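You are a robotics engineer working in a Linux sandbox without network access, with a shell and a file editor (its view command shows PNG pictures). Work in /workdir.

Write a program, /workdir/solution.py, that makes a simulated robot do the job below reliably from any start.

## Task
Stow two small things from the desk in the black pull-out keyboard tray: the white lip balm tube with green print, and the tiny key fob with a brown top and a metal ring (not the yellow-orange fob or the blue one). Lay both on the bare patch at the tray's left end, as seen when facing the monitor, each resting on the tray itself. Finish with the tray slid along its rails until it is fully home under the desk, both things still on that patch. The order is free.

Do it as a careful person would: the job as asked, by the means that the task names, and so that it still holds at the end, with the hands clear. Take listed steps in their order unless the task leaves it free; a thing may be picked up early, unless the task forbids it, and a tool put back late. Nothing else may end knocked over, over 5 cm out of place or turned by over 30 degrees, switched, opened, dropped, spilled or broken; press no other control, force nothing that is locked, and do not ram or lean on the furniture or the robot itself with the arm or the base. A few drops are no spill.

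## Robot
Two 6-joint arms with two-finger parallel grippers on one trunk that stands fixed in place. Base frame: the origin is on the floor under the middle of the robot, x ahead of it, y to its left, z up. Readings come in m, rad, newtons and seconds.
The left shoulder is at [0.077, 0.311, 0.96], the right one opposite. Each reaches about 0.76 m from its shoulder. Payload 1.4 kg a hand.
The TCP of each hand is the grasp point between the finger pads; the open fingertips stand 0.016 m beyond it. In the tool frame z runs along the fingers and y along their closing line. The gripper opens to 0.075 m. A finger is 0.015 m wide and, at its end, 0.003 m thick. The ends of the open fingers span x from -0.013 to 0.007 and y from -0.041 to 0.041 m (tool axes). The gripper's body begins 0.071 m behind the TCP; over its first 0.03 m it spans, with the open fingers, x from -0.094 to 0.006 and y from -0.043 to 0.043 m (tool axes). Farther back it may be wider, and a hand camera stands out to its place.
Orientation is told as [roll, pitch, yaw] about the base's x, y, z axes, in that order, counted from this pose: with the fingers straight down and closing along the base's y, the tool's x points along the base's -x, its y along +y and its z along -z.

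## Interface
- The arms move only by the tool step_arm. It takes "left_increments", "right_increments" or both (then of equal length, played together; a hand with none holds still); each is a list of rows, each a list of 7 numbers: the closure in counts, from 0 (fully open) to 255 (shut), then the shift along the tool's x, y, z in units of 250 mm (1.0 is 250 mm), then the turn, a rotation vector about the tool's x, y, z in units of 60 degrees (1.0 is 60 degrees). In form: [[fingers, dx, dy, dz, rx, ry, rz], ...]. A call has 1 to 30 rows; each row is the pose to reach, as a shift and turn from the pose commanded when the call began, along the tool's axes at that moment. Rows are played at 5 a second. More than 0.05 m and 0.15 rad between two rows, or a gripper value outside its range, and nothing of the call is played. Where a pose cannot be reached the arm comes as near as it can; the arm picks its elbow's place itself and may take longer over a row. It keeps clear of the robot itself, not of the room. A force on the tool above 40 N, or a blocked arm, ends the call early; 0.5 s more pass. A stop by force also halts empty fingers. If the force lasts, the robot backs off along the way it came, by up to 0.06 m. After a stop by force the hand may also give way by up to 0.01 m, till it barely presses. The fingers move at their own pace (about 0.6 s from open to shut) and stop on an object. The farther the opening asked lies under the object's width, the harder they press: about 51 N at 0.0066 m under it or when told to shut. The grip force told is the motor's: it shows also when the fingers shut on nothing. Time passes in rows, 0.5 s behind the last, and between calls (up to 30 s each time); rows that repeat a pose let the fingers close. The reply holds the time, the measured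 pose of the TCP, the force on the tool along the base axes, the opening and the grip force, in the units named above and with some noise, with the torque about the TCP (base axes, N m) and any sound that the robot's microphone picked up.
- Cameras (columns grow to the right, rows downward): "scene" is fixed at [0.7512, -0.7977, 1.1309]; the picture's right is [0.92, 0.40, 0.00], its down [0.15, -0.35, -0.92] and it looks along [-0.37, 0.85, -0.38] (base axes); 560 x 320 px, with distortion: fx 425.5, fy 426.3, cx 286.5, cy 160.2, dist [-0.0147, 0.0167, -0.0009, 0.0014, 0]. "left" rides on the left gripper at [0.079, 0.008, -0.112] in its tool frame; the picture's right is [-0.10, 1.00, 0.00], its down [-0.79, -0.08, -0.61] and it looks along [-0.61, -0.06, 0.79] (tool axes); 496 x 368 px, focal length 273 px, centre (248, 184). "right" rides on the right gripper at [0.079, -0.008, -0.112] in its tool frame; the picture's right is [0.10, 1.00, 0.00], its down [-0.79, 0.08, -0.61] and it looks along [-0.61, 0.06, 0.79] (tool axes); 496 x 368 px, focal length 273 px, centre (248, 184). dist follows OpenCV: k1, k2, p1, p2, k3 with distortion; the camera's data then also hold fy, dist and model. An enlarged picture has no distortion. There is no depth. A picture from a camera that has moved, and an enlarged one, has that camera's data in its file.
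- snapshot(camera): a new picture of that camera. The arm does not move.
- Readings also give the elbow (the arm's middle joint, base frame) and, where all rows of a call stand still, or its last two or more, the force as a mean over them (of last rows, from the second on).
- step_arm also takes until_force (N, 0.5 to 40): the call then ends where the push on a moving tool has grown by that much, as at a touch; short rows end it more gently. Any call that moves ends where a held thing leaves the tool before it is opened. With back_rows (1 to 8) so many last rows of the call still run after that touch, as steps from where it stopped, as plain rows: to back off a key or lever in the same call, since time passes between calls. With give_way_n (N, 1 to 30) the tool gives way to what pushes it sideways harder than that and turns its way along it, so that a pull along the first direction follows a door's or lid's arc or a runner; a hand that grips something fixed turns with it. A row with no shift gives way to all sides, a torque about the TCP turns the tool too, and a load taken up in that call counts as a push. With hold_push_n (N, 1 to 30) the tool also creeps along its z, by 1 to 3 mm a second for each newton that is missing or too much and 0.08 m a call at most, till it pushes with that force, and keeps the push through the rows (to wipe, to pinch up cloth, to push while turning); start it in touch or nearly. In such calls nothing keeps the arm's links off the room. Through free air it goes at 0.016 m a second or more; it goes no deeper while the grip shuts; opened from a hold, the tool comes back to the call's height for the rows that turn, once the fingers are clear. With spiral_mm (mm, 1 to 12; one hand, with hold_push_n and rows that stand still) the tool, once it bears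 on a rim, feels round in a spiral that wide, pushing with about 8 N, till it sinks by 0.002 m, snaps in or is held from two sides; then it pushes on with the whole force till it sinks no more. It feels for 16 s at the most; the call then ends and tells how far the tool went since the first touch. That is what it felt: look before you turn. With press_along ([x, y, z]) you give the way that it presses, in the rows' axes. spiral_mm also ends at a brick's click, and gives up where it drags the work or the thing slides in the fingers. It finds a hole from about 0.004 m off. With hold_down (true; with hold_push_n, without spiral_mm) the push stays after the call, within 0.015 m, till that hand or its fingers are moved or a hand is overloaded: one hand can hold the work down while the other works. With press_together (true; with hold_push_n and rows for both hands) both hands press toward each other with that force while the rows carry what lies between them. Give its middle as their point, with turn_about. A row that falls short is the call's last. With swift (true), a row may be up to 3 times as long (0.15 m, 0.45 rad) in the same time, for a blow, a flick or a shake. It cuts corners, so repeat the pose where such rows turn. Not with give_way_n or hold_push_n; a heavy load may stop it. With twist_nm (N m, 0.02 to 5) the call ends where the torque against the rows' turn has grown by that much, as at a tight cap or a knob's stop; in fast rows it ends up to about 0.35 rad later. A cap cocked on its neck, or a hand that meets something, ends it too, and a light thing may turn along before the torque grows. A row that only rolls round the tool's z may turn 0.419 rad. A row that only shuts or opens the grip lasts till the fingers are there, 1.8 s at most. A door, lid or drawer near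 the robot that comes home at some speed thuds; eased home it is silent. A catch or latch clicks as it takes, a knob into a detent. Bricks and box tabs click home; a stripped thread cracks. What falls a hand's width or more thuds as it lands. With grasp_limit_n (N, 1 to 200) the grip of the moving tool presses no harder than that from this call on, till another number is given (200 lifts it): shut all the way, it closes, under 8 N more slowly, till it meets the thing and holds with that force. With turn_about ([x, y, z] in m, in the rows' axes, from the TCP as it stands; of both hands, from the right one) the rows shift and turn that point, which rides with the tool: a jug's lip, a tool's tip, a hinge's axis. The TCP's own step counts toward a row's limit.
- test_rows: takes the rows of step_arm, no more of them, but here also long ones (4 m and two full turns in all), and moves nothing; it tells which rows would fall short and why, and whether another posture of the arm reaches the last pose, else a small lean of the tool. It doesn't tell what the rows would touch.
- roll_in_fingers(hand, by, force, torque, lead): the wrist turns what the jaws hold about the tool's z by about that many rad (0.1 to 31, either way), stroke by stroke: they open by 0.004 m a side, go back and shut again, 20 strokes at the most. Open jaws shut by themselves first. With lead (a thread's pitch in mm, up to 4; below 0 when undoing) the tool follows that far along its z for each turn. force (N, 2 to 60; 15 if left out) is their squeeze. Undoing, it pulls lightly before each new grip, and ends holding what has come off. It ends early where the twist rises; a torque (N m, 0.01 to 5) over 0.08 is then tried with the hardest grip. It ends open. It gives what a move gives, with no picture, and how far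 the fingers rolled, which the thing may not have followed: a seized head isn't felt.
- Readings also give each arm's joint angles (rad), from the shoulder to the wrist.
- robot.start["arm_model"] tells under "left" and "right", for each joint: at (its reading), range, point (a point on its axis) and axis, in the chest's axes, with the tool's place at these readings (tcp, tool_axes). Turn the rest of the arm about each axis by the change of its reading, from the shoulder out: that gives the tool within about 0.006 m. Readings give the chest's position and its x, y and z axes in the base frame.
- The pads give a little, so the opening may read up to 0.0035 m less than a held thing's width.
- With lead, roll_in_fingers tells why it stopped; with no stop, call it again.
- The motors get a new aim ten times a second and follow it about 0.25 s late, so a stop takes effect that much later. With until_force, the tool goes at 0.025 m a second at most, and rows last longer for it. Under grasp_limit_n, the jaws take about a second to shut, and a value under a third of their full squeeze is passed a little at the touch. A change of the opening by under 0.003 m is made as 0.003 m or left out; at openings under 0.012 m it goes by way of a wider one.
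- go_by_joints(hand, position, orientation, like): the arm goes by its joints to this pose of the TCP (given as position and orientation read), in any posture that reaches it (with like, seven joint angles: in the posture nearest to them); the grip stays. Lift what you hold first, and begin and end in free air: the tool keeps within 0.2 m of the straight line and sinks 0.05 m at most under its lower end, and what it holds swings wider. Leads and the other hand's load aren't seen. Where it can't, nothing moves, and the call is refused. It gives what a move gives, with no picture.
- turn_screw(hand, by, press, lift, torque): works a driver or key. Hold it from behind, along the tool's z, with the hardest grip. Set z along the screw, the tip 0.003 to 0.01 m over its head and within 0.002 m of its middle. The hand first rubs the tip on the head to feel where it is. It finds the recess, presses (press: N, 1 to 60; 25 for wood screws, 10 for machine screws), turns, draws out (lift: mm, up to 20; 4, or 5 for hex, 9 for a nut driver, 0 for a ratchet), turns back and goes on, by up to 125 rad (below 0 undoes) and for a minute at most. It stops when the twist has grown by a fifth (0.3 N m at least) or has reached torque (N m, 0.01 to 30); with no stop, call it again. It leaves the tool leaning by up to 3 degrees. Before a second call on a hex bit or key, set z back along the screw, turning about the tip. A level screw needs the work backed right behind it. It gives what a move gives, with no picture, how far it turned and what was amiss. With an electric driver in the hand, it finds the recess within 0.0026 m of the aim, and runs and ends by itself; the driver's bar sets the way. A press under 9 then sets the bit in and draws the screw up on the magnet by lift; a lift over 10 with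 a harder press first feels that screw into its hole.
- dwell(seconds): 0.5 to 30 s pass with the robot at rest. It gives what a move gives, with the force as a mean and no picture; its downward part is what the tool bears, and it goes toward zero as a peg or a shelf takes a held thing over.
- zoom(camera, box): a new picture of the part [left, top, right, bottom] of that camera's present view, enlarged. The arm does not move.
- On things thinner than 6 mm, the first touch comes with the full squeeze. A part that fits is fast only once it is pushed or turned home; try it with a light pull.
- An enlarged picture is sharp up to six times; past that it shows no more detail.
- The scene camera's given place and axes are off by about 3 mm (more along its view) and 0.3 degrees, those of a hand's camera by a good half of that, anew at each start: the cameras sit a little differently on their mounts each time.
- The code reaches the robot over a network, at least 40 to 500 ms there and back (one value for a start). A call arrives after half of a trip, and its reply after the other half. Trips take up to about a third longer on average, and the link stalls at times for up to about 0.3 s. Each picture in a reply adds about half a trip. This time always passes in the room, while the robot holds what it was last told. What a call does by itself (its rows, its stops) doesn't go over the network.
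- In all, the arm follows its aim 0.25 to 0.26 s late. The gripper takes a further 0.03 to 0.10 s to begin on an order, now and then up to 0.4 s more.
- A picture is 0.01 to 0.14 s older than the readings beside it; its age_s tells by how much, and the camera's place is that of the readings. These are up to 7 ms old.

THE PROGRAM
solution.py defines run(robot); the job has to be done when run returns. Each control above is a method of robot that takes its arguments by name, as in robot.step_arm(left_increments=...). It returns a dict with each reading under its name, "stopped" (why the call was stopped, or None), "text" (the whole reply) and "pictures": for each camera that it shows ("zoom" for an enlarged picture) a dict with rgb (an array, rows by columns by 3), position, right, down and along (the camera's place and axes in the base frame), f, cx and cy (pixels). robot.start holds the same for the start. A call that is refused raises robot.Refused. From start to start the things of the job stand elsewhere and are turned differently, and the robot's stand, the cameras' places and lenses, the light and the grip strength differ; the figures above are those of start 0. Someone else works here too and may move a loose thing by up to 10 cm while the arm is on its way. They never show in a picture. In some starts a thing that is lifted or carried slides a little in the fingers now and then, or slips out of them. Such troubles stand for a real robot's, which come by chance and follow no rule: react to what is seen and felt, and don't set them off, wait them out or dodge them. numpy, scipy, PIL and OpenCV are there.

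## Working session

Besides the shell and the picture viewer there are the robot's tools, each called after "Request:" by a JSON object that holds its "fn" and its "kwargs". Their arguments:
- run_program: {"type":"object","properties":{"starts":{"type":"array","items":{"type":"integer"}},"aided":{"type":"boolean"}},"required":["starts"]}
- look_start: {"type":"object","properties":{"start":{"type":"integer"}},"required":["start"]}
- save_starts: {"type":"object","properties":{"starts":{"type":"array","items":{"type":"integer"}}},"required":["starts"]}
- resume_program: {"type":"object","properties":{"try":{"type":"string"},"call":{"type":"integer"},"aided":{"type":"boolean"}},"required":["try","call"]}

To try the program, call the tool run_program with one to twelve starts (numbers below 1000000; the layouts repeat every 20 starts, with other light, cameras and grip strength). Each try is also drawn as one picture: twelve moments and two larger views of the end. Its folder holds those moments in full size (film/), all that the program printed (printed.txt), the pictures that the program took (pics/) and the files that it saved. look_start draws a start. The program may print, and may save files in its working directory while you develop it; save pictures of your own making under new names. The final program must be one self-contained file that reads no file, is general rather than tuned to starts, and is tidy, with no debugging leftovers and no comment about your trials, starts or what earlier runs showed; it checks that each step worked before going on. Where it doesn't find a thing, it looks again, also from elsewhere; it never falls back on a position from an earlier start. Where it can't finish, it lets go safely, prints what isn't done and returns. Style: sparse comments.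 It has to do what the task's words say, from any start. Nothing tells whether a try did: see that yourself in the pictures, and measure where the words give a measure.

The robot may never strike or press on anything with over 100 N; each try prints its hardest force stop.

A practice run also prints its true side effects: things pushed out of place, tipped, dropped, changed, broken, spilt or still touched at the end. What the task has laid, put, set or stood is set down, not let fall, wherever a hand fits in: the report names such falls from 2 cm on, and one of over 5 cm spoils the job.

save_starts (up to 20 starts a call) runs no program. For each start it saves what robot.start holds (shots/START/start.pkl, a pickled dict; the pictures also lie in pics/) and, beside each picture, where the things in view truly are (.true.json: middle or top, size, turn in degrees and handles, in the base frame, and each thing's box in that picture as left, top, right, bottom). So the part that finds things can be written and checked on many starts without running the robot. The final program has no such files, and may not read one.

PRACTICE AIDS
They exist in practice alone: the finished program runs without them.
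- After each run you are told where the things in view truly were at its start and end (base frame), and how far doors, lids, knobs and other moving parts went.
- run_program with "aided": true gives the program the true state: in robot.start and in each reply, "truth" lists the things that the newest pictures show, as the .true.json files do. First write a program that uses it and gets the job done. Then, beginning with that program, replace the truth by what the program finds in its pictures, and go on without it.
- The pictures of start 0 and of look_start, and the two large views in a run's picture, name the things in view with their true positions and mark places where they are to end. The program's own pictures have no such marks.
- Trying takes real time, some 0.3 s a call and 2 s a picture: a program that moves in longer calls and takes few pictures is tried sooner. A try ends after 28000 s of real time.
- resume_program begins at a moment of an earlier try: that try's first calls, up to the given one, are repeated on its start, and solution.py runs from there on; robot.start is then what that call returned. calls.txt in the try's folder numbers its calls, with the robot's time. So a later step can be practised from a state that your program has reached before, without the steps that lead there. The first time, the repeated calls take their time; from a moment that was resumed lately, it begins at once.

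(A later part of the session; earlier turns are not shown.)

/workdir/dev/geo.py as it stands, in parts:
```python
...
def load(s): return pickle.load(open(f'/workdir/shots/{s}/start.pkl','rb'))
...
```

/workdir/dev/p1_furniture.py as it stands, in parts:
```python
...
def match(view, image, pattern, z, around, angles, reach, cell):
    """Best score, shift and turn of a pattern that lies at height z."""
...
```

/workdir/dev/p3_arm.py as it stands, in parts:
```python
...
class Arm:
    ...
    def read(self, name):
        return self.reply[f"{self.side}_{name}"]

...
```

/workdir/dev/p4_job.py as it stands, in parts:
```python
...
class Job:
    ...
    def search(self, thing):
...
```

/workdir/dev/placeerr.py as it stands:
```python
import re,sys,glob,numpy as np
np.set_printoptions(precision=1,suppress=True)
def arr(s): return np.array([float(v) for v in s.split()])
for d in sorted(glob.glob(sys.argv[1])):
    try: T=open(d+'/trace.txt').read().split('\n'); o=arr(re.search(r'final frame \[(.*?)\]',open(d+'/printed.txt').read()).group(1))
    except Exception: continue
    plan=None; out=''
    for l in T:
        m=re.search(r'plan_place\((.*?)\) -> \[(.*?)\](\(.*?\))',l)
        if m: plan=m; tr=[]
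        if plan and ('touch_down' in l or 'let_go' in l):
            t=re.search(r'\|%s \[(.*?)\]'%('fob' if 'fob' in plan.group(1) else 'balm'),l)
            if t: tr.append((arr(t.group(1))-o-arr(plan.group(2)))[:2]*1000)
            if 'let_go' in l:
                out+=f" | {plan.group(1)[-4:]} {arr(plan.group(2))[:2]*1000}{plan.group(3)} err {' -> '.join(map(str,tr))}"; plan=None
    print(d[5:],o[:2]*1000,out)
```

```bash
cd /workdir; ls runs/012_start36; grep -v "False) -> None" runs/012_start36/trace.txt | grep -v "^  push" | cut -c1-230 | head -150
```

```text
calls.txt
film
film.png
log.pkl
pics
printed.txt
solution.py
trace.txt
[1 t4.8] travel([ 0.1    -0.4244  0.97  ](45,-0,-0)) -> True @[ 0.099  -0.4253  0.969 ](45,-0,0) d[1. 1. 1.] F[-4. -1. -2.] w0.0749
[1 t4.8] withdraw_right() -> None
[2 t10.1] travel([-0.03  -0.11   0.635](90,5,-0)) -> True @[-0.0252 -0.1096  0.6414](90,5,1) d[-5. -0. -6.] F[-8.  1.  3.] w0.0749
find_tray [ 0.0341 -0.0308] (0.935481071472168, np.float64(-0.020521251869105007), np.float64(-0.15971742368053107), np.float64(0.03490658503988659))
[4 t11.8] travel([-0.03  -0.11   0.635](101,4,8)) -> True @[-0.0307 -0.1083  0.6329](101,4,8) d[ 1. -2.  2.] F[ 5.  1. -1.] w0.0749
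find_tray None (0.5029855370521545, np.float64(-0.11508313771587819), np.float64(-0.13701355801816392), np.float64(0.05235987755982989))
[6 t13.2] travel([-0.04 -0.13  0.68](91,5,8)) -> True @[-0.0413 -0.1277  0.6735](91,5,7) d[ 1. -2.  6.] F[ 7. -1. -3.] w0.0749
find_tray [ 0.0033 -0.0058] (0.9206207990646362, np.float64(-0.05206480511385415), np.float64(-0.1357136518443676), np.float64(0.05235987755982989))
[7 t13.2] locate_tray() -> None
[8 t14.7] set_opening(0.042) -> True @[-0.0445 -0.122   0.6736](91,5,7) d[ 1. -2.  6.] F[ 5. -0. -2.] w0.042
[9 t18.4] travel([-0.2   0.04  0.85](70,15,-0)) -> True @[-0.1991  0.0368  0.8468](70,14,-0) d[-1.  3.  3.] F[-0. -0. -0.] w0.042
[10 t18.4] spot(lip balm, view) -> S(-0.1617 0.1573 93 lv0.7070 sc0.98 su1.00) |fob [-0.3908  0.2786  0.72  ] yaw 162 tilt 3 |balm [-0.19    0.1598  0.715 ] yaw 92 tilt 90
[10 t18.4] spot(key fob, view) -> S(-0.3565 0.2366 -162 lv0.7070 sc0.61 su0.00) |fob [-0.3908  0.2786  0.72  ] yaw 162 tilt 3 |balm [-0.19    0.1598  0.715 ] yaw 92 tilt 90
[10 t18.4] search(lip balm) -> S(-0.1617 0.1573 93 lv0.7070 sc0.98 su1.00)
[11 t21.0] travel([-0.1612  0.147   0.8039](93,12,-0)) -> True @[-0.1599  0.1468  0.8083](92,12,1) d[-1.  0. -4.] F[4. 2. 0.] w0.042
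[12 t21.0] spot(lip balm, view) -> S(-0.1700 0.1621 92 lv0.7070 sc0.99 su1.00) |fob [-0.3908  0.2786  0.72  ] yaw 162 tilt 3 |balm [-0.19    0.1598  0.715 ] yaw 92 tilt 90
[13 t22.5] travel([-0.1699  0.1596  0.7587](92,12,0)) -> True @[-0.1654  0.1599  0.7658](93,13,1) d[-5. -0. -7.] F[2. 0. 2.] w0.042
[14 t22.5] spot(lip balm, view) -> S(-0.1755 0.1621 92 lv0.7070 sc0.99 su1.00) |fob [-0.3908  0.2786  0.72  ] yaw 162 tilt 3 |balm [-0.19    0.1598  0.715 ] yaw 92 tilt 90
[14 t22.5] hover(lip balm, S(-0.1617 0.1573 93 lv0.7070 sc0.98 su1.00)) -> S(-0.1755 0.1621 92 lv0.7070 sc0.99 su1.00)
[17 t25.7] settle([-0.1755  0.1621  0.737 ](92,12,-0)) -> True @[-0.1767  0.1614  0.736 ](92,12,-0) d[-0.  2. -3.] F[-4. -3.  1.] w0.042
[27 t34.0] touch_down(0.695) -> 0.7147599007291476 @[-0.1755  0.1628  0.7221](92,12,-0) d[-2.  0. -1.] F[ 3.  1. -2.] w0.042 |fob [-0.3908  0.2786  0.72  ] yaw 162 tilt 3 |balm [-0.19    0.1598  0.715 ] yaw 92 tilt 90
[31 t37.3] settle([-0.182   0.1575  0.7331](92,12,-0)) -> True @[-0.181   0.1584  0.7345](92,12,1) d[2. 1. 4.] F[ 5.  3. -2.] w0.042
[43 t47.1] touch_down(0.7027599007291476) -> 0.7147981129143848 @[-0.1771  0.1593  0.7226](93,12,1) d[-2.  0. -1.] F[1. 1. 0.] w0.042 |fob [-0.3908  0.2786  0.72  ] yaw 162 tilt 3 |balm [-0.19    0.1598  0.715 ] yaw 92 tilt 90
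[44 t47.1] straddle(lip balm, S(-0.1755 0.1621 92 lv0.7070 sc0.99 su1.00)) -> S(-0.1811 0.1556 92 lv0.7148 sc0.93 su1.00) |fob [-0.3908  0.2786  0.72  ] yaw 162 tilt 3 |balm [-0.19    0.1598  0.715 ] yaw 92 tilt 90
[45 t50.0] set_opening(0.0) -> True @[-0.1784  0.1591  0.7227](93,13,1) d[-0.  1. -1.] F[-1.  1.  0.] w0.0154 |fob [-0.3908  0.2786  0.72  ] yaw 162 tilt 3 |balm [-0.1885  0.1598  0.715 ] yaw 92 tilt 90
[45 t50.0] pick(lip balm) -> (array([[-0.9768, -0.    , -0.2143],
       [ 0.0051,  0.9997, -0.0234],
        cpu1.1
[45 t50.0] plan_place(lip balm) -> [-0.0258 -0.0365  0.576 ](90,12,16)
[47 t54.7] travel([-0.015  0.108  0.772](90,12,16), (-0.39, -0.02, 0.108, 0.3, 0.7669999999999999, 0.7969999999999999)) -> True @[-0.0179  0.109   0.7724](90,12,16) d[ 3. -1. -0.] F[-4. -1. -1.] w0.0154
[50 t61.0] settle([-0.0258 -0.0365  0.61  ](90,12,16), 0.003) -> True @[-0.0271 -0.0371  0.6091](90,12,16) d[-1.  2. -5.] F[-7. -0.  4.] w0.0154
[50 t61.0] carry([-0.0258 -0.0365  0.576 ](90,12,16)) -> True
[58 t67.7] touch_down(0.5559999999999999) -> 0.587716278065946 @[-0.024  -0.0367  0.5969](90,12,16) d[-4.  2. -0.] F[ 6. -0. -2.] w0.0154 |fob [-0.3965  0.2927  0.712 ] yaw 162 tilt 3 |balm [-0.0388 -0.0175  0.5777] yaw 84 tilt 93
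[59 t69.5] set_opening(0.032) -> True @[-0.0315 -0.0361  0.5943](90,12,15) d[3. 1. 5.] F[ 2.  0. -2.] w0.0324 |fob [-0.3965  0.2927  0.712 ] yaw 162 tilt 3 |balm [-0.0478 -0.0167  0.576 ] yaw 86 tilt 90
[60 t71.0] let_go() -> None |fob [-0.3965  0.2927  0.712 ] yaw 162 tilt 3 |balm [-0.0478 -0.0167  0.576 ] yaw 86 tilt 90
[61 t71.0] spot(lip balm, view) -> S(-0.0275 -0.0395 86 lv0.5877 sc0.95 su1.00) |fob [-0.3965  0.2927  0.712 ] yaw 162 tilt 3 |balm [-0.0478 -0.0167  0.576 ] yaw 86 tilt 90
[61 t71.0] check(lip balm) -> None |fob [-0.3965  0.2927  0.712 ] yaw 162 tilt 3 |balm [-0.0478 -0.0167  0.576 ] yaw 86 tilt 90
[62 t72.2] set_opening(0.042) -> True @[-0.0336 -0.0364  0.6411](90,12,15) d[5. 2. 8.] F[ 3. -0. -3.] w0.0422 |fob [-0.3965  0.2927  0.712 ] yaw 162 tilt 3 |balm [-0.0478 -0.0167  0.576 ] yaw 86 tilt 90
[62 t72.2] search(key fob) -> S(-0.3565 0.2366 -162 lv0.7070 sc0.61 su0.00)
[64 t81.8] travel([-0.3598  0.2355  0.8049](18,4,-0)) -> True @[-0.3604  0.2318  0.8009](18,3,0) d[1. 4. 4.] F[ 4.  2. -2.] w0.0422 cpu1.4
[65 t81.8] spot(key fob, view) -> S(-0.3830 0.2914 162 lv0.7070 sc0.85 su0.25) |fob [-0.3908  0.2786  0.72  ] yaw 162 tilt 3
[66 t85.2] travel([-0.3764  0.2892  0.8045](-18,-8,0)) -> True @[-0.373   0.2869  0.8066](-18,-7,-0) d[-3.  2. -2.] F[-2. -4.  0.] w0.0422
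[67 t85.2] spot(key fob, view) -> S(-0.3844 0.2918 162 lv0.7070 sc0.81 su0.20) |fob [-0.3908  0.2786  0.72  ] yaw 162 tilt 3
[68 t86.6] travel([-0.3828  0.2913  0.7589](-18,-8,-0)) -> True @[-0.3768  0.2912  0.7654](-18,-7,-1) d[-6.  0. -6.] F[ 0. -0.  2.] w0.0422
[69 t86.6] spot(key fob, view) -> S(-0.3893 0.2901 164 lv0.7070 sc0.76 su0.23) |fob [-0.3908  0.2786  0.72  ] yaw 162 tilt 3
[69 t86.6] hover(key fob, S(-0.3565 0.2366 -162 lv0.7070 sc0.61 su0.00)) -> S(-0.3893 0.2901 164 lv0.7070 sc0.76 su0.23) cpu2.0
[71 t88.7] settle([-0.3893  0.2901  0.737 ](-16,-8,-0)) -> True @[-0.3893  0.2904  0.7375](-16,-8,-0) d[-4. -1. -6.] F[-0. -1.  2.] w0.0422
[83 t98.4] touch_down(0.695) -> 0.7066090102047272 @[-0.3903  0.29    0.7132](-16,-8,0) d[-3. -0. -1.] F[ 0. -2.  0.] w0.0422 |fob [-0.3908  0.2786  0.72  ] yaw 162 tilt 3
[88 t102.8] settle([-0.396   0.286   0.7242](-16,-8,-0)) -> True @[-0.3971  0.2858  0.7234](-16,-8,0) d[-1.  0. -4.] F[-2. -4.  3.] w0.0422
[96 t109.3] touch_down(0.6946090102047272) -> 0.7063581799181994 @[-0.3976  0.2849  0.7131](-16,-8,1) d[-1.  1. -1.] F[ 0. -0.  0.] w0.0422 |fob [-0.3908  0.2786  0.72  ] yaw 162 tilt 3
[97 t109.3] straddle(key fob, S(-0.3893 0.2901 164 lv0.7070 sc0.76 su0.23)) -> S(-0.3963 0.2850 163 lv0.7064 sc0.89 su0.18) |fob [-0.3908  0.2786  0.72  ] yaw 162 tilt 3
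[98 t112.5] set_opening(0.0) -> True @[-0.3972  0.2852  0.7128](-16,-8,0) d[-1.  1. -1.] F[-0. -0.  0.] w0.0149 |fob [-0.3901  0.2793  0.72  ] yaw 162 tilt 4
[98 t112.5] pick(key fob) -> (array([[ 0.9895, -0.    ,  0.1445],
       [ 0.0013, -1.    , -0.0089],
        cpu2.3
[98 t112.5] plan_place(key fob) -> [ 0.016  -0.0406  0.576 ](110,-0,20) cpu1.8
[101 t125.0] travel([-0.015  0.108  0.772](110,-0,20), (-0.39, -0.02, 0.108, 0.3, 0.7669999999999999, 0.7969999999999999)) -> True @[-0.0167  0.1085  0.778 ](110,-0,20) d[ 2. -0. -6.] F[-7. -2.  1.] w0.0146
[104 t131.7] settle([ 0.016  -0.0406  0.61  ](110,-0,20), 0.003) -> True @[ 0.0165 -0.0407  0.6107](110,-0,20) d[-1.  2. -7.] F[-2.  0.  2.] w0.0144
[104 t131.7] carry([ 0.016  -0.0406  0.576 ](110,-0,20)) -> True
[108 t135.1] touch_down(0.5559999999999999) -> 0.6035667344601016 @[ 0.0184 -0.0412  0.6117](110,-0,21) d[-3.  2. -2.] F[ 2.  1. -1.] w0.0144 |fob [ 0.0015 -0.0146  0.593 ] yaw -72 tilt 20 |balm [-0.0478 -0.0167  0.576 ] yaw 86 ti
[109 t136.9] set_opening(0.032) -> True @[ 0.0085 -0.0402  0.606 ](110,0,19) d[7. 1. 8.] F[ 5. -0. -3.] w0.0324 |fob [-0.0006 -0.0097  0.581 ] yaw -69 tilt 3 |balm [-0.0478 -0.0167  0.576 ] yaw 86 tilt 90
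[110 t138.4] let_go() -> None |fob [-0.0006 -0.0097  0.581 ] yaw -69 tilt 3 |balm [-0.0478 -0.0167  0.576 ] yaw 86 tilt 90
[111 t138.4] spot(lip balm, view) -> S(-0.0232 -0.0456 86 lv0.6036 sc0.80 su1.00) |fob [-0.0006 -0.0097  0.581 ] yaw -69 tilt 3 |balm [-0.0478 -0.0167  0.576 ] yaw 86 tilt 90
[111 t138.4] spot(key fob, view) -> S(0.0191 -0.0426 -63 lv0.6036 sc0.81 su0.21) |fob [-0.0006 -0.0097  0.581 ] yaw -69 tilt 3 |balm [-0.0478 -0.0167  0.576 ] yaw 86 tilt 90
[111 t138.4] check(key fob) -> None |fob [-0.0006 -0.0097  0.581 ] yaw -69 tilt 3 |balm [-0.0478 -0.0167  0.576 ] yaw 86 tilt 90
[113 t146.3] travel([-0.13 -0.03  0.8 ](0,24,-0)) -> True @[-0.1299 -0.0293  0.7969](1,24,-0) d[-0. -1.  3.] F[ 5. -0. -1.] w0.0324
[114 t151.9] set_opening(0.0) -> True @[ 0.0999 -0.424   0.97  ](45,0,-0) d[ 0. -0. -0.] F[ 1. -0. -1.] w0.0 |fob [-0.0006 -0.0097  0.581 ] yaw -69 tilt 3 |balm [-0.0478 -0.0167  0.576 ] yaw 86 tilt 90
[115 t157.2] travel([ 0.025 -0.098  0.673](90,45,-0), (-0.05, 0.3, -0.35, -0.05, 0.7, 1.0)) -> True @[ 0.026  -0.1004  0.6749](89,45,-0) d[-1.  2. -2.] F[-0. -2.  4.] w0.0
[116 t158.6] settle([ 0.025 -0.098  0.613](90,45,-0), 0.003) -> True @[ 0.0264 -0.0976  0.6155](89,45,-0) d[-1. -0. -3.] F[-0. -3.  5.] w0.0
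[134 t173.1] touch_down(0.5559999999999999) -> 0.5676559503732254 @[ 0.0264 -0.0953  0.5769](90,46,-0) d[-1. -3. -0.] F[ 1. -0. -3.] w0.0 |fob [ 0.0031 -0.0415  0.581 ] yaw -65 tilt 3 |balm [-0.0478 -0.0167  0.576 ] yaw 86 tilt 90
[135 t174.3] feel_tray() -> 0.5626559503732254
[137 t178.1] settle([ 0.02   -0.153   0.5627](90,52,0)) -> True @[ 0.0203 -0.1522  0.5645](90,52,-0) d[-0. -1. -2.] F[-1.  1.  2.] w0.0
   aside lip balm S(0.0238 -0.0472 87 lv0.5680 sc0.76 su1.00)
   aside key fob None
[138 t178.1] undisturbed() -> False |fob [ 0.0024 -0.0422  0.581 ] yaw -65 tilt 3 |balm [-0.0478 -0.0167  0.576 ] yaw 86 tilt 90
[141 t189.0] travel([ 0.1    -0.4244  0.97  ](45,-0,-0)) -> True @[ 0.0983 -0.423   0.9671](45,-0,-1) d[ 2. -1.  3.] F[-1.  0. -1.] w0.0 cpu1.3
[141 t189.0] withdraw_right() -> None cpu1.3
[142 t195.1] travel([-0.04 -0.13  0.68](91,5,8)) -> True @[-0.0385 -0.1286  0.6869](91,5,9) d[-2. -1. -7.] F[-1.  1.  2.] w0.0324
[143 t195.1] spot(lip balm, view) -> S(-0.0271 -0.0653 86 lv0.6036 sc0.82 su1.00) |fob [ 0.0024 -0.0422  0.581 ] yaw -65 tilt 3 |balm [-0.0478 -0.0167  0.576 ] yaw 86 tilt 90
[143 t195.1] spot(key fob, view) -> S(0.0216 -0.0885 -53 lv0.6036 sc0.74 su0.23) |fob [ 0.0024 -0.0422  0.581 ] yaw -65 tilt 3 |balm [-0.0478 -0.0167  0.576 ] yaw 86 tilt 90
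[143 t195.1] search(lip balm) -> S(-0.0271 -0.0653 86 lv0.6036 sc0.82 su1.00)
[143 t195.1] search(key fob) -> S(0.0216 -0.0885 -53 lv0.6036 sc0.74 su0.23)
[144 t196.5] set_opening(0.042) -> True @[-0.0386 -0.1296  0.6868](91,5,9) d[-1. -0. -6.] F[-4.  2.  1.] w0.0425 |fob [ 0.0024 -0.0422  0.581 ] yaw -65 tilt 3 |balm [-0.0478 -0.0167  0.576 ] yaw 86 tilt 90
[144 t196.5] search(lip balm) -> S(-0.0271 -0.0653 86 lv0.6036 sc0.82 su1.00)
[145 t197.9] travel([-0.0364 -0.0749  0.6997](86,12,10)) -> True @[-0.0407 -0.0775  0.6938](86,12,9) d[4. 3. 6.] F[ 7. -1. -2.] w0.0425
[146 t197.9] spot(lip balm, view) -> S(-0.0255 -0.0523 86 lv0.6036 sc0.82 su1.00) |fob [ 0.0024 -0.0422  0.581 ] yaw -65 tilt 3 |balm [-0.0478 -0.0167  0.576 ] yaw 86 tilt 90
[147 t199.4] travel([-0.0278 -0.0546  0.6551](86,12,10)) -> True @[-0.0265 -0.0573  0.6613](86,12,11) d[-1.  3. -6.] F[-4.  0.  3.] w0.0425
[148 t199.4] spot(lip balm, view) -> S(-0.0282 -0.0511 86 lv0.6036 sc0.78 su1.00) |fob [ 0.0024 -0.0422  0.581 ] yaw -65 tilt 3 |balm [-0.0478 -0.0167  0.576 ] yaw 86 tilt 90
[148 t199.4] hover(lip balm, S(-0.0271 -0.0653 86 lv0.6036 sc0.82 su1.00)) -> S(-0.0282 -0.0511 86 lv0.6036 sc0.78 su1.00)
[155 t205.8] settle([-0.0282 -0.0511  0.6336](86,12,10)) -> True @[-0.0283 -0.0509  0.6339](86,12,10) d[ 9.  1. 10.] F[-3. -0. -1.] w0.0425
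[175 t221.8] touch_down(0.5915667344601016) -> None @[-0.0155 -0.0509  0.5914](87,12,12) d[-4.  1. -7.] F[-2.  0.  2.] w0.0425 |fob [ 0.0024 -0.0422  0.581 ] yaw -65 tilt 3 |balm [-0.0464 -0.0167  0.576 ] yaw 86 tilt 90
[175 t221.8] straddle(lip balm, S(-0.0282 -0.0511 86 lv0.6036 sc0.78 su1.00)) -> None |fob [ 0.0024 -0.0422  0.581 ] yaw -65 tilt 3 |balm [-0.0464 -0.0167  0.576 ] yaw 86 tilt 90
[175 t221.8] pick(lip balm) -> None
[176 t223.6] let_go() -> None |fob [ 0.0024 -0.0422  0.581 ] yaw -65 tilt 3 |balm [-0.0464 -0.0167  0.576 ] yaw 86 tilt 90
[177 t225.3] travel([-0.04 -0.13  0.68](91,5,8)) -> True @[-0.0456 -0.1267  0.6706](91,5,7) d[ 6. -3.  9.] F[ 3. -0. -4.] w0.0425
[178 t225.3] spot(lip balm, view) -> S(-0.0278 -0.0641 88 lv0.6036 sc0.81 su1.00) |fob [ 0.0024 -0.0422  0.581 ] yaw -65 tilt 3 |balm [-0.0464 -0.0167  0.576 ] yaw 86 tilt 90
[178 t225.3] search(lip balm) -> S(-0.0278 -0.0641 88 lv0.6036 sc0.81 su1.00)
[178 t225.3] search(key fob) -> S(0.0216 -0.0885 -53 lv0.6036 sc0.74 su0.23)
[180 t235.1] travel([-0.0024 -0.0783  0.6942](-53,28,-15)) -> True @[-0.0078 -0.079   0.6857](-52,28,-14) d[5. 1. 9.] F[ 6. -0. -3.] w0.0425
[181 t235.1] spot(key fob, view) -> S(0.0220 -0.0717 -50 lv0.6036 sc0.63 su0.09) |fob [ 0.0024 -0.0422  0.581 ] yaw -65 tilt 3 |balm [-0.0464 -0.0167  0.576 ] yaw 86 tilt 90
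[182 t236.7] travel([ 0.0161 -0.0696  0.6538](-50,28,-15)) -> True @[ 0.018  -0.0747  0.6599](-51,29,-16) d[-2.  5. -6.] F[-13.   0.   5.] w0.0425
[183 t236.7] spot(key fob, view) -> S(0.0166 -0.0674 -41 lv0.6036 sc0.57 su0.09) |fob [ 0.0024 -0.0422  0.581 ] yaw -65 tilt 3 |balm [-0.0464 -0.0167  0.576 ] yaw 86 tilt 90
[183 t236.7] hover(key fob, S(0.0216 -0.0885 -53 lv0.6036 sc0.74 su0.23)) -> S(0.0166 -0.0674 -41 lv0.6036 sc0.57 su0.09)
[185 t239.6] settle([ 0.0166 -0.0674  0.6336](-41,32,-5)) -> True @[ 0.0157 -0.0676  0.6328](-41,32,-5) d[-3.  2. -7.] F[-11.  -1.   6.] w0.0425
[201 t252.7] touch_down(0.5915667344601016) -> 0.586127884433275 @[ 0.0163 -0.0665  0.5965](-41,32,-5) d[-3.  1. -1.] F[ 9. -0. -3.] w0.0425 |fob [ 0.0024 -0.0422  0.581 ] yaw -65 tilt 3 |balm [-0.0464 -0.0167  0.576 ] yaw 86 tilt
[209 t260.2] settle([ 0.029  -0.0755  0.6075](-41,32,-5)) -> True @[ 0.0285 -0.0745  0.6074](-41,32,-5) d[ 9. -2. 12.] F[-4. -0.  0.] w0.0425
   !! 219 ['stopped in row 1 (left hand): the force on the tool passed its limit at 40 N (the readings are from after the stop); the commanded pose is now the measured one']
[219 t268.4] touch_down(0.574127884433275) -> None @[ 0.0263 -0.0754  0.5825](-40,32,-5) d[0. 0. 0.] F[15.  0. -8.] w0.0425 |fob [ 0.0031 -0.0429  0.581 ] yaw -65 tilt 3 |balm [-0.0464 -0.0167  0.576 ] yaw 86 tilt 90
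[219 t268.4] straddle(key fob, S(0.0166 -0.0674 -41 lv0.6036 sc0.57 su0.09)) -> None |fob [ 0.0031 -0.0429  0.581 ] yaw -65 tilt 3 |balm [-0.0464 -0.0167  0.576 ] yaw 86 tilt 90
[219 t268.4] pick(key fob) -> None
[220 t270.0] let_go() -> None |fob [ 0.0031 -0.0429  0.581 ] yaw -65 tilt 3
[222 t278.9] travel([-0.04 -0.13  0.68](91,5,8)) -> True @[-0.0374 -0.1278  0.6818](91,5,9) d[-3. -2. -2.] F[ 5. -1. -2.] w0.0425
[223 t278.9] spot(key fob, view) -> S(0.0216 -0.0873 -51 lv0.6036 sc0.73 su0.18) |fob [ 0.0031 -0.0429  0.581 ] yaw -65 tilt 3 |balm [-0.0464 -0.0167  0.576 ] yaw 86 tilt 90
[223 t278.9] search(key fob) -> S(0.0216 -0.0873 -51 lv0.6036 sc0.73 su0.18)
[223 t278.9] search(lip balm) -> S(-0.0278 -0.0641 88 lv0.6036 sc0.81 su1.00)
[224 t280.5] travel([-0.0369 -0.074   0.6997](88,12,10)) -> True @[-0.0349 -0.0749  0.7015](88,12,11) d[-2.  1. -2.] F[12. -1. -3.] w0.0425
[225 t280.5] spot(lip balm, view) -> S(-0.0226 -0.0510 88 lv0.6036 sc0.84 su1.00) |fob [ 0.0031 -0.0429  0.581 ] yaw -65 tilt 3 |balm [-0.0464 -0.0167  0.576 ] yaw 86 tilt 90
[226 t282.0] travel([-0.0258 -0.0533  0.6549](88,12,15)) -> True @[-0.0126 -0.055   0.6755](89,12,19) d[-13.   2. -21.] F[ 1. -0.  2.] w0.0425
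[227 t282.0] spot(lip balm, view) -> S(-0.0262 -0.0497 88 lv0.6036 sc0.81 su1.00) |fob [ 0.0031 -0.0429  0.581 ] yaw -65 tilt 3 |balm [-0.0464 -0.0167  0.576 ] yaw 86 tilt 90
[227 t282.0] hover(lip balm, S(-0.0278 -0.0641 88 lv0.6036 sc0.81 su1.00)) -> S(-0.0262 -0.0497 88 lv0.6036 sc0.81 su1.00)
[230 t285.5] settle([-0.0262 -0.0497  0.6336](88,12,10)) -> True @[-0.0262 -0.0482  0.6329](88,12,10) d[-12.   3. -17.] F[-12.  -1.   4.] w0.0425
[244 t296.8] touch_down(0.5915667344601016) -> None @[-0.0224 -0.0482  0.591 ](88,12,10) d[-15.   3. -17.] F[-8.  0.  3.] w0.0425 |fob [ 0.0031 -0.0429  0.581 ] yaw -65 tilt 3 |balm [-0.0464 -0.0167  0.576 ] yaw 86 tilt 90
[244 t296.8] straddle(lip balm, S(-0.0262 -0.0497 88 lv0.6036 sc0.81 su1.00)) -> None |fob [ 0.0031 -0.0429  0.581 ] yaw -65 tilt 3 |balm [-0.0464 -0.0167  0.576 ] yaw 86 tilt 90
[244 t296.8] pick(lip balm) -> None
[245 t298.8] let_go() -> None |fob [ 0.0031 -0.0429  0.581 ] yaw -65 tilt 3 |balm [-0.0464 -0.0167  0.576 ] yaw 86 tilt 90
[246 t300.5] travel([-0.04 -0.13  0.68](91,5,8)) -> True @[-0.0371 -0.1267  0.6821](91,5,9) d[-3. -3. -2.] F[11. -2. -5.] w0.0425
[247 t300.5] spot(lip balm, view) -> S(-0.0257 -0.0636 88 lv0.6036 sc0.83 su1.00) |fob [ 0.0031 -0.0429  0.581 ] yaw -65 tilt 3 |balm [-0.0464 -0.0167  0.576 ] yaw 86 tilt 90
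[247 t300.5] search(lip balm) -> S(-0.0257 -0.0636 88 lv0.6036 sc0.83 su1.00)
[247 t300.5] search(key fob) -> S(0.0216 -0.0873 -51 lv0.6036 sc0.73 su0.18)
[249 t310.1] travel([-0.0027 -0.0777  0.6942](-51,28,-15)) -> True @[-0.0011 -0.0784  0.6978](-52,29,-16) d[-2.  1. -4.] F[ 8. -2. -4.] w0.0425
[250 t310.1] spot(key fob, view) -> S(0.0248 -0.0724 -53 lv0.6036 sc0.65 su0.10) |fob [ 0.0031 -0.0429  0.581 ] yaw -65 tilt 3 |balm [-0.0464 -0.0167  0.576 ] yaw 86 tilt 90
[251 t311.6] travel([ 0.0191 -0.07    0.6538](-53,28,-15)) -> True @[ 0.0284 -0.0703  0.6717](-54,30,-17) d[ -9.   0. -18.] F[-9. -0.  2.] w0.0425
[252 t311.6] spot(key fob, view) -> S(0.0205 -0.0675 -45 lv0.6036 sc0.56 su0.10) |fob [ 0.0031 -0.0429  0.581 ] yaw -65 tilt 3 |balm [-0.0464 -0.0167  0.576 ] yaw 86 tilt 90
[252 t311.6] hover(key fob, S(0.0216 -0.0873 -51 lv0.6036 sc0.73 su0.18)) -> S(0.0205 -0.0675 -45 lv0.6036 sc0.56 su0.10)
[254 t314.5] settle([ 0.0205 -0.0675  0.6336](-45,32,-10)) -> True @[ 0.0215 -0.0683  0.6341](-45,32,-10) d[-12.   2. -20.] F[-5. -1.  3.] w0.0425
[270 t327.8] touch_down(0.5915667344601016) -> 0.5887450486657494 @[ 0.0131 -0.0667  0.6001](-44,31,-8) d[-4.  0. -2.] F[12. -1. -7.] w0.0425 |fob [ 0.0031 -0.0429  0.581 ] yaw -65 tilt 3 |balm [-0.0464 -0.0167  0.576 ] yaw 86 til
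[274 t331.9] settle([ 0.0277 -0.075   0.6111](-45,32,-10)) -> True @[ 0.0285 -0.076   0.6109](-45,32,-10) d[-13.  -2. -18.] F[-6.  1.  3.] w0.0425
[282 t338.8] touch_down(0.5767450486657494) -> 0.5904610793685762 @[ 0.0177 -0.0755  0.6018](-45,31,-8) d[-2. -2. -2.] F[10.  1. -5.] w0.0425 |fob [ 0.0045 -0.0443  0.581 ] yaw -67 tilt 3 |balm [-0.0464 -0.0167  0.576 ] yaw 86 til
[290 t346.2] settle([ 0.0248 -0.0763  0.6128](-45,32,-10)) -> True @[ 0.0183 -0.0747  0.6064](-45,32,-10) d[-2. -1. -2.] F[-7. -1.  1.] w0.0425
[294 t349.6] touch_down(0.5784610793685762) -> 0.6051291221376864 @[ 0.0186 -0.0753  0.6168](-45,31,-9) d[-3. -0. -0.] F[ 6.  0. -5.] w0.0425 |fob [ 0.0045 -0.0443  0.581 ] yaw -67 tilt 3 |balm [-0.0464 -0.0167  0.576 ] yaw 86 til
[295 t349.6] straddle(key fob, S(0.0205 -0.0675 -45 lv0.6036 sc0.56 su0.10)) -> S(0.0248 -0.0763 -39 lv0.5905 sc0.61 su0.10) |fob [ 0.0045 -0.0443  0.581 ] yaw -67 tilt 3 |balm [-0.0464 -0.0167  0.576 ] yaw 86 tilt 90
[296 t353.1] set_opening(0.0) -> True @[ 0.0204 -0.075   0.6213](-45,32,-10) d[-4. -1. -5.] F[-0. -0. -0.] w0.0 |fob [ 0.0045 -0.0443  0.581 ] yaw -67 tilt 3 |balm [-0.0464 -0.0167  0.576 ] yaw 86 tilt 90
[296 t353.1] pick(key fob) -> None
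[297 t355.1] set_opening(0.032) -> True @[ 0.0202 -0.0743  0.6223](-45,32,-10) d[-4. -1. -3.] F[ 7. -1. -6.] w0.0319 |fob [ 0.0045 -0.0443  0.581 ] yaw -67 tilt 3 |balm [-0.0464 -0.0167  0.576 ] yaw 86 tilt 90
[298 t356.9] let_go() -> None |fob [ 0.0045 -0.0443  0.581 ] yaw -67 tilt 3 |balm [-0.0464 -0.0167  0.576 ] yaw 86 tilt 90
[300 t366.0] travel([-0.04 -0.13  0.68](91,5,8)) -> True @[-0.0325 -0.1281  0.6922](91,5,10) d[ -8.  -2. -12.] F[-6.  0.  1.] w0.0319
[301 t366.0] spot(key fob, view) -> S(0.0245 -0.0894 -54 lv0.6036 sc0.76 su0.20) |fob [ 0.0045 -0.0443  0.581 ] yaw -67 tilt 3 |balm [-0.0464 -0.0167  0.576 ] yaw 86 tilt 90
[301 t366.0] search(key fob) -> S(0.0245 -0.0894 -54 lv0.6036 sc0.76 su0.20)
[302 t367.3] set_opening(0.042) -> True @[-0.031  -0.1281  0.6938](91,5,10) d[ -9.  -2. -13.] F[-5.  1.  0.] w0.042 |fob [ 0.0045 -0.0443  0.581 ] yaw -67 tilt 3 |balm [-0.0464 -0.0167  0.576 ] yaw 86 tilt 90
[302 t367.3] search(lip balm) -> S(-0.0257 -0.0636 88 lv0.6036 sc0.83 su1.00)
```

```bash
cd /workdir; python dev/pushstat.py 'runs/012*'; python dev/placeerr.py 'runs/012*'; cat dev/pushstat.py
```

```text
012_start11  T x0.04 h571 240: z +2 p48 d  8,-2 F 8, 8 | 236: z +2 p39 d 55,18 F21,23 | 130: z +2 p58 d 29,14 F20,20 |  10: z +2 p85 d 16, 4 F20,13 |  -0: z +3 p86 d 20, 4 F28,17
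012_start12  F x0.19 h574 240: z -4 p54 d 16, 4 F 9, 8 | 235: z -9 p44 d 62,35 F18, 6 | 192: z-11 p46 d 65,39 F19,13 | 111: z-11 p60 d 48,38 F19,13 |  52: z-18 p69 d 46,48 F19, 9
012_start12  T x0.20 h578  52: z +1 p81 d 14,-2 F16,13 |  47: z +2 p79 d 26, 8 F20,12 |  12: z +2 p83 d 24, 9 F18,11 |   1: z +2 p85 d 22, 8 F18, 8 |  -0: z +2 p86 d 27, 9 F25,16
012_start13  F x0.07 h565 240: z -5 p45 d 18, 5 F 7, 5 | 237: z -9 p31 d 90,42 F20,11 | 226: z -9 p31 d 97,45 F18,16 | 147: z-16 p46 d 76,54 F21,16 |  87: z-17 p60 d 56,53 F20,13
012_start13  T x0.08 h569  87: z +2 p75 d  6,-2 F 8, 9 |  80: z +1 p78 d 18, 1 F20,19 |  26: z +1 p84 d 22, 9 F21,13 |   9: z +1 p87 d 23,10 F22,14 |  -0: z +1 p88 d 26,10 F27,15
012_start15  T x0.06 h568 240: z +1 p40 d  7,-2 F 6, 8 | 235: z +3 p32 d 46,15 F14,10 | 162: z +3 p45 d 38,16 F13,13 |  14: z +0 p85 d 14, 7 F13, 9 |  -0: z -0 p87 d 18, 7 F21,15
012_start18  F x0.08 h567 240: z -5 p46 d 15, 4 F 6, 7 | 235: z -9 p34 d 83,42 F19,10 | 224: z -8 p34 d 89,44 F20,12 | 147: z-14 p49 d 70,53 F17,13 |  67: z-20 p70 d 46,50 F19,11
012_start18  T x0.09 h571  67: z +1 p81 d 13, 2 F14,12 |  62: z +2 p81 d 24, 7 F18, 7 |  18: z +2 p88 d 19, 5 F21,15 |   6: z +2 p88 d 19, 4 F19,11 |  -0: z +2 p89 d 24, 5 F27,17
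012_start31  F x0.06 h571 240: z -6 p49 d 17, 6 F 7, 6 | 236: z-13 p35 d 93,50 F22,15 | 228: z-13 p35 d 97,52 F21,17 | 159: z-15 p46 d 73,51 F22,19 | 100: z-19 p60 d 54,51 F23,18
012_start31  T x0.07 h575 100: z +3 p73 d 12,-2 F17,16 |  98: z +4 p73 d 21, 4 F21,12 |  28: z +4 p83 d 18, 4 F22,15 |   7: z +4 p85 d 16, 4 F22,13 |  -0: z +4 p86 d 18, 3 F26,16
012_start36  F x0.02 h562 240: z -7 p49 d 14, 4 F 7, 7 | 236: z-13 p36 d 84,49 F19, 9 | 203: z-13 p37 d 83,50 F18,12 | 118: z-16 p52 d 57,50 F19,13 |  65: z-18 p62 d 43,48 F18,12
012_start36  T x0.03 h566  65: z +5 p75 d  1,-6 F12,10 |  47: z +5 p78 d  4,-10 F18,15 |  18: z +5 p82 d  4,-8 F19,12 |   5: z +5 p84 d  3,-9 F18,12 |  -0: z +5 p85 d  7,-8 F26,16
012_start8   T x0.14 h565 240: z +1 p64 d 11, 2 F 8, 3 | 235: z +1 p63 d 18, 5 F13, 6 | 142: z +2 p69 d 22, 8 F14,10 |  10: z +1 p83 d 16, 4 F14,10 |  -0: z +2 p84 d 26, 9 F23,12
012_start11 [-2.4 10.1]  | balm [-20.  -37.3](90,12,-0) err [-0.9 -4.3] -> [-1.6 -3.6] |  fob [ 18.9 -54.9](-20,16,-12) err [ 7.2 -0.9] -> [12.2 -1.6]
012_start12 [ 1.  10.2]  | balm [-26.  -38.5](90,12,-0) err [-8.3 -2. ] -> [-6.9 -1.9] |  fob [ 18.8 -39.6](100,-0,16) err [-0.5 -3.3] -> [ 0.8 -0.4]
012_start13 [ 19.2 -19.9]  | balm [-26.  -34.6](90,12,4) err [-13.6   9.3] -> [-15.2   9.4] |  fob [ 21.7 -41. ](0,32,-0) err [-10.6   7. ] -> [-9.2  7. ]
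012_start15 [-2.9  4.3]  | balm [-25.9 -37.2](90,12,12) err [-1.1 -1.5] -> [-0.9 -1.3] |  fob [ 10.9 -45. ](10,28,0) err [-2.5  5.4] -> [-1.1  5.4]
012_start18 [1.4 3. ]  | balm [-25.9 -37.3](90,12,8) err [-4.3 -1.7] -> [-4.3 -1.7] |  fob [ 11.6 -41. ](0,28,-0) err [-2.9  7.1] -> [-2.2  6.4]
012_start31 [-2.5  9.7]  | balm [-26.  -38.3](90,12,-0) err [-2.8 -2.5] -> [-2.1 -1.8] |  fob [ 12.9 -54.9](-20,12,-12) err [5.9 1.8] -> [7.4 3.2]
012_start36 [-21.3  27.7]  | balm [-25.8 -36.5](90,12,16) err [ 8.3 -8.7] -> [-0.7 -7.9] |  fob [ 16.  -40.6](110,-0,20) err [ 6.8 -1.7] -> [4.7 3.2] |  fob [  6.4 -40.1](0,32,-0) err [11.5 -0.1] -> [11.5 -0.1]
012_start8 [-5.  11.7]  | balm [-25.9 -37.7](90,12,12) err [-2.   0.3] -> [-8.8  2.4] |  fob [ 14.5 -56.4](-30,32,-4) err [-1.8  8.3] -> [-0.3  6.9] |  fob [ 10.7 -40.6](0,32,-0) err [-1.5  7.3] -> [-2.2  8.1]
import re,sys,glob,numpy as np
def arr(s): return np.array([float(v) for v in s.split()])
for pat in sys.argv[1:]:
  for d in sorted(glob.glob(pat)):
    try: T=open(d+'/trace.txt').read().split('\n')
    except Exception: continue
    rows=[]; seg=[]
    for l in T:
        m=re.match(r'  push \[\d+\] @\[(.*?)\]\((.*?)\) d\[(.*?)\] F\[(.*?)\] tray (.*)',l)
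        if m and m.group(5)!='None': seg.append((arr(m.group(1)),arr(m.group(2).replace(',',' ')),arr(m.group(3)),arr(m.group(4)),float(m.group(5))))
        if 'feel_tray' in l: seg=[]
        m=re.search(r'push\(<.*>, (.*)\) -> (\w+)',l)
        if m:
            h=float(m.group(1)); S=[s for s in seg if s[3][1]<-5]; seg=[]
            if not S: continue
            mv=[s for s in S if s[4]<S[0][4]-.002] or S
            pick=[S[0],mv[0],mv[len(mv)//3],mv[2*len(mv)//3],mv[-1]]
            print(d[5:].ljust(12),m.group(2)[0],f'x{S[0][0][0]:.2f} h{h*1000:.0f}',' | '.join(f"{s[4]*1000:3.0f}: z{(s[0][2]-h)*1000:+3.0f} p{s[1][1]:.0f} d{s[2][1]:3.0f},{s[2][2]:2.0f} F{-s[3][1]:2.0f},{s[3][2]:2.0f}" for s in pick))
```

```bash
cd /workdir; cat > dev/touch.py <<'E'
import sys,glob,pickle,re,numpy as np
from scipy.spatial.transform import Rotation as R
FD=np.diag([-1.,1,-1])
def runs(pats):
  for pat in pats:
    for d in sorted(glob.glob(pat)):
      try: L=pickle.load(open(d+'/log.pkl','rb')); T=open(d+'/trace.txt').read().split('\n')
      except Exception: continue
      yield d,L,T
def descents(d,L,T):
  prev=None
  for l in T:
    m=re.match(r'\[(\d+) t.*?\] (\w+)\(',l)
    if not m: continue
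    n=int(m.group(1))
    if m.group(2)=='touch_down':
      side='left' if 'left_increments' in L[n][1] else 'right'
      z=[L[i][2][side+'_position'][2] for i in range(prev,n+1)]
      f=[L[i][2][side+'_force'][2] for i in range(prev,n+1)]
      yield n,side,np.array(z),np.array(f),pl,l
    prev=n; pl=l
if __name__=='__main__':
  for d,L,T in runs(sys.argv[1:]):
    for n,side,z,f,pl,l in descents(d,L,T):
      m=re.search(r' d\[(.*?)\]',pl); d0=float(m.group(1).split()[2]) if m else np.nan
      if not m:
        pass
      res=re.search(r'-> (\S+)',l).group(1)[:6]
      print(d[5:],n,side[0],f'z0 {z[0]*1000:.0f} d0 {d0:.0f} ->{res} dz',' '.join(f'{-v*1000:.1f}' for v in np.diff(z)[:-1]),'| F',' '.join(f'{v:.0f}' for v in f[:-1]))
E
python dev/touch.py 'runs/012_start36' 'runs/012_start8' | cut -c1-260
```

```text
012_start36 27 l z0 746 d0 -3 ->0.7147 dz 1.9 3.3 2.9 2.4 2.4 2.1 0.4 0.3 0.4 | F 1 2 2 1 2 2 2 4 4 6
012_start36 43 l z0 744 d0 4 ->0.7147 dz 1.7 0.2 0.4 0.3 1.5 3.0 2.8 3.2 0.5 0.3 0.5 | F -2 -1 0 1 3 1 1 1 4 5 6 7
012_start36 58 l z0 618 d0 nan ->0.5877 dz 2.9 2.7 1.8 4.7 0.7 0.9 -0.0 | F 4 2 3 3 2 4 4 5
012_start36 83 l z0 748 d0 -6 ->0.7066 dz 2.9 4.6 3.1 3.7 2.1 3.6 2.2 2.9 0.4 0.6 0.3 | F 2 2 2 2 1 2 3 3 2 4 6 5
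012_start36 96 l z0 733 d0 -4 ->0.7063 dz 2.8 3.6 1.8 2.6 0.6 0.5 0.5 | F 3 0 2 2 3 4 6 8
012_start36 108 l z0 620 d0 nan ->0.6035 dz 0.4 0.5 0.6 | F 2 5 7 6
012_start36 134 r z0 622 d0 -3 ->0.5676 dz 3.5 3.3 2.5 3.0 3.3 2.3 3.5 3.2 2.3 3.7 2.4 2.4 1.8 1.7 0.9 0.1 0.3 | F 5 3 3 2 5 3 4 2 5 3 3 4 3 3 4 10 13 19
012_start36 175 l z0 643 d0 10 ->None dz -4.0 -0.3 -0.3 -1.1 4.1 2.3 3.5 3.4 2.9 2.4 2.1 4.1 3.4 2.6 2.4 3.7 3.0 3.3 2.9 | F -1 0 0 3 2 4 3 2 3 3 2 2 2 4 3 4 3 2 1 6
012_start36 201 l z0 641 d0 -7 ->0.5861 dz 3.4 1.3 5.6 2.6 3.0 2.7 3.0 3.0 3.5 3.0 2.9 3.4 0.4 0.2 0.7 | F 6 4 3 4 4 3 3 6 2 3 3 2 7 4 2 7
012_start36 219 l z0 615 d0 12 ->None dz -8.7 -3.6 4.6 1.2 4.8 1.8 4.0 2.0 7.1 | F 0 2 3 -1 2 -0 3 2 5 9
012_start36 244 l z0 642 d0 -17 ->None dz 4.0 2.9 2.6 2.6 1.9 3.8 2.5 3.5 3.1 2.4 3.6 2.8 2.5 | F 4 5 3 1 3 2 3 3 3 4 3 5 6 3
012_start36 270 l z0 642 d0 -20 ->0.5887 dz 3.9 2.7 2.4 3.6 4.0 1.5 3.1 3.0 3.2 3.3 2.2 2.2 0.2 1.1 0.4 | F 3 4 6 0 3 4 2 6 5 7 3 3 6 5 7 8
012_start36 282 l z0 619 d0 -18 ->0.5904 dz 1.3 3.6 2.5 3.1 -0.0 0.8 0.9 | F 3 2 5 2 2 1 5 10
012_start36 294 l z0 614 d0 -2 ->0.6051 dz -6.3 -2.1 -0.7 | F 1 1 4 6
012_start36 322 l z0 643 d0 -18 ->None dz 4.1 1.2 4.9 2.2 3.0 2.8 3.5 2.9 2.8 2.5 2.8 3.6 3.0 | F -1 5 2 5 3 2 3 3 4 1 3 3 4 1
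012_start36 348 l z0 641 d0 -19 ->0.5878 dz 3.6 2.6 1.8 4.5 2.4 3.8 3.3 2.5 2.4 3.3 3.2 1.0 0.8 0.7 0.1 | F 6 3 4 5 3 0 4 4 4 4 4 4 5 8 9 5
012_start36 379 l z0 641 d0 -20 ->0.5909 dz 4.0 1.8 3.4 1.9 4.5 3.4 2.9 2.5 2.8 2.7 3.7 2.1 0.7 0.6 0.3 | F 6 4 0 5 -0 2 5 4 4 4 4 5 4 6 6 7
012_start36 400 l z0 618 d0 nan ->0.5945 dz -0.8 0.4 -4.9 1.6 3.2 2.7 2.3 4.0 0.7 0.3 0.3 | F -2 -5 0 3 4 1 3 6 4 4 6 7
012_start36 425 r z0 620 d0 -4 ->0.5677 dz 2.7 3.2 2.9 3.0 2.6 3.0 3.1 2.1 3.0 2.7 3.3 3.3 2.7 0.3 0.1 0.3 | F 0 4 3 4 3 4 4 3 3 2 4 2 4 4 9 11 15
012_start36 461 r z0 619 d0 -5 ->0.5674 dz 2.7 3.3 3.3 2.2 3.5 3.6 2.5 4.0 3.2 1.7 2.7 3.2 0.2 0.5 0.3 | F 2 3 2 3 3 5 4 3 5 3 3 2 4 7 12 17
012_start8 24 l z0 746 d0 -5 ->0.7107 dz 3.1 3.2 3.6 2.8 2.3 2.5 1.1 0.3 0.2 | F 1 3 1 2 3 2 2 3 6 8
012_start8 43 l z0 620 d0 nan ->0.5779 dz 3.1 3.9 3.4 2.2 4.6 1.7 3.1 2.1 0.5 0.1 0.3 | F 1 4 3 2 2 5 4 3 -0 6 6 9
012_start8 63 l z0 746 d0 -4 ->0.7105 dz 3.4 3.5 3.3 2.7 2.9 2.9 0.2 0.1 0.3 | F 2 2 2 3 1 1 5 5 7 9
012_start8 75 l z0 738 d0 -4 ->0.7105 dz 2.8 3.1 2.8 2.4 0.2 0.4 0.3 | F 1 2 2 2 4 5 7 9
012_start8 94 l z0 619 d0 nan ->0.5831 dz 3.8 2.6 2.5 3.5 1.8 2.6 2.7 0.2 0.2 0.1 | F 0 2 -0 -3 6 -0 3 0 6 6 7
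012_start8 115 l z0 621 d0 -7 ->0.5811 dz 4.1 3.2 2.8 3.7 2.3 3.6 2.0 0.7 -0.0 0.6 | F 3 3 6 4 3 6 4 5 5 7 8
012_start8 132 l z0 616 d0 nan ->0.5817 dz 3.6 3.1 2.7 3.0 3.1 2.3 1.0 -0.0 -1.0 1.1 | F -1 5 0 2 4 1 -0 8 7 2 4
012_start8 156 r z0 620 d0 -0 ->0.5699 dz 2.0 3.6 2.8 3.3 2.2 2.6 3.2 2.6 3.3 2.5 2.8 3.4 0.5 0.2 0.3 | F 3 2 3 3 3 2 3 3 4 3 3 3 2 6 9 16
```

```bash
cd /workdir; grep -E "aside|undisturbed" runs/012_*/trace.txt | cut -c1-200; ls runs/012_start36/pics | tail -20
```

```text
runs/012_start11/trace.txt:   aside lip balm S(-0.0023 -0.0404 91 lv0.5680 sc0.87 su1.00)
runs/012_start11/trace.txt:   aside key fob S(0.0530 -0.0553 157 lv0.5680 sc0.76 su0.18)
runs/012_start11/trace.txt:[126 t202.3] undisturbed() -> True |fob [ 0.0287 -0.0464  0.581 ] yaw 154 tilt 3 |balm [-0.024  -0.0308  0.576 ] yaw 87 tilt 90
runs/012_start12/trace.txt:   aside lip balm S(-0.0178 -0.0424 92 lv0.5680 sc0.87 su1.00)
runs/012_start12/trace.txt:   aside key fob S(0.0354 -0.0443 -82 lv0.5680 sc0.88 su0.23)
runs/012_start12/trace.txt:[123 t169.1] undisturbed() -> True |fob [ 0.0116 -0.042   0.573 ] yaw -79 tilt 3
runs/012_start13/trace.txt:   aside lip balm S(-0.0462 -0.0250 88 lv0.5680 sc0.83 su1.00)
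runs/012_start13/trace.txt:   aside key fob S(0.0009 -0.0373 168 lv0.5680 sc0.91 su0.19)
runs/012_start13/trace.txt:[146 t204.2] undisturbed() -> True |fob [ 0.0317 -0.0539  0.581 ] yaw 179 tilt 3
runs/012_start15/trace.txt:   aside lip balm S(-0.0155 -0.0336 90 lv0.5680 sc0.86 su1.00)
runs/012_start15/trace.txt:   aside key fob S(0.0207 -0.0346 10 lv0.5680 sc0.91 su0.07)
runs/012_start15/trace.txt:[116 t197.0] undisturbed() -> True |fob [ 0.0069 -0.0353  0.581 ] yaw 6 tilt 3 |balm [-0.0297 -0.0342  0.576 ] yaw 85 tilt 90
runs/012_start18/trace.txt:   aside lip balm S(-0.0136 -0.0372 89 lv0.5680 sc0.86 su1.00)
runs/012_start18/trace.txt:   aside key fob S(0.0270 -0.0358 3 lv0.5680 sc0.86 su0.06)
runs/012_start18/trace.txt:[111 t143.8] undisturbed() -> True |fob [ 0.0214 -0.0422  0.573 ] yaw 1 tilt 3
runs/012_start31/trace.txt:   aside lip balm S(-0.0086 -0.0402 92 lv0.5680 sc0.86 su1.00)
runs/012_start31/trace.txt:   aside key fob S(0.0540 -0.0186 138 lv0.5680 sc0.95 su0.24)
runs/012_start31/trace.txt:[117 t157.8] undisturbed() -> False |fob [ 0.0299 -0.0089  0.581 ] yaw 134 tilt 3 |balm [-0.0306 -0.0304  0.576 ] yaw 87 tilt 90
runs/012_start31/trace.txt:   aside lip balm S(-0.0085 -0.0412 92 lv0.5680 sc0.85 su1.00)
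runs/012_start31/trace.txt:   aside key fob S(0.0535 -0.0180 131 lv0.5680 sc0.95 su0.23)
runs/012_start31/trace.txt:[149 t209.4] undisturbed() -> True |fob [ 0.0299 -0.0089  0.581 ] yaw 134 tilt 3 |balm [-0.0306 -0.0304  0.576 ] yaw 87 tilt 90
runs/012_start36/trace.txt:   aside lip balm S(0.0238 -0.0472 87 lv0.5680 sc0.76 su1.00)
runs/012_start36/trace.txt:   aside key fob None
runs/012_start36/trace.txt:[138 t178.1] undisturbed() -> False |fob [ 0.0024 -0.0422  0.581 ] yaw -65 tilt 3 |balm [-0.0478 -0.0167  0.576 ] yaw 86 tilt 90
runs/012_start36/trace.txt:   aside lip balm S(0.0258 -0.0458 89 lv0.5680 sc0.78 su1.00)
runs/012_start36/trace.txt:   aside key fob None
runs/012_start36/trace.txt:[430 t521.8] undisturbed() -> False |fob [-0.0034 -0.0125  0.581 ] yaw -2 tilt 3 |balm [-0.0464 -0.0167  0.576 ] yaw 86 tilt 90
runs/012_start36/trace.txt:   aside lip balm S(0.0256 -0.0431 89 lv0.5680 sc0.77 su1.00)
runs/012_start36/trace.txt:   aside key fob None
runs/012_start36/trace.txt:[466 t576.5] undisturbed() -> False |fob [-0.0034 -0.0125  0.581 ] yaw -2 tilt 3 |balm [-0.0464 -0.0167  0.576 ] yaw 86 tilt 90
runs/012_start8/trace.txt:   aside lip balm S(0.0010 -0.0427 85 lv0.5680 sc0.82 su1.00)
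runs/012_start8/trace.txt:   aside key fob S(0.0490 -0.0402 -11 lv0.5680 sc0.90 su0.04)
runs/012_start8/trace.txt:[161 t217.5] undisturbed() -> True |fob [ 0.0141 -0.0329  0.573 ] yaw -2 tilt 3
396_left.json
396_left.png
400_zoom.json
400_zoom.png
402_zoom.json
402_zoom.png
422_zoom.json
422_zoom.png
446_zoom.json
446_zoom.png
474_zoom.json
474_zoom.png
480_left.json
480_left.png
482_left.json
482_left.png
484_left.json
484_left.png
512_zoom.json
512_zoom.png
```

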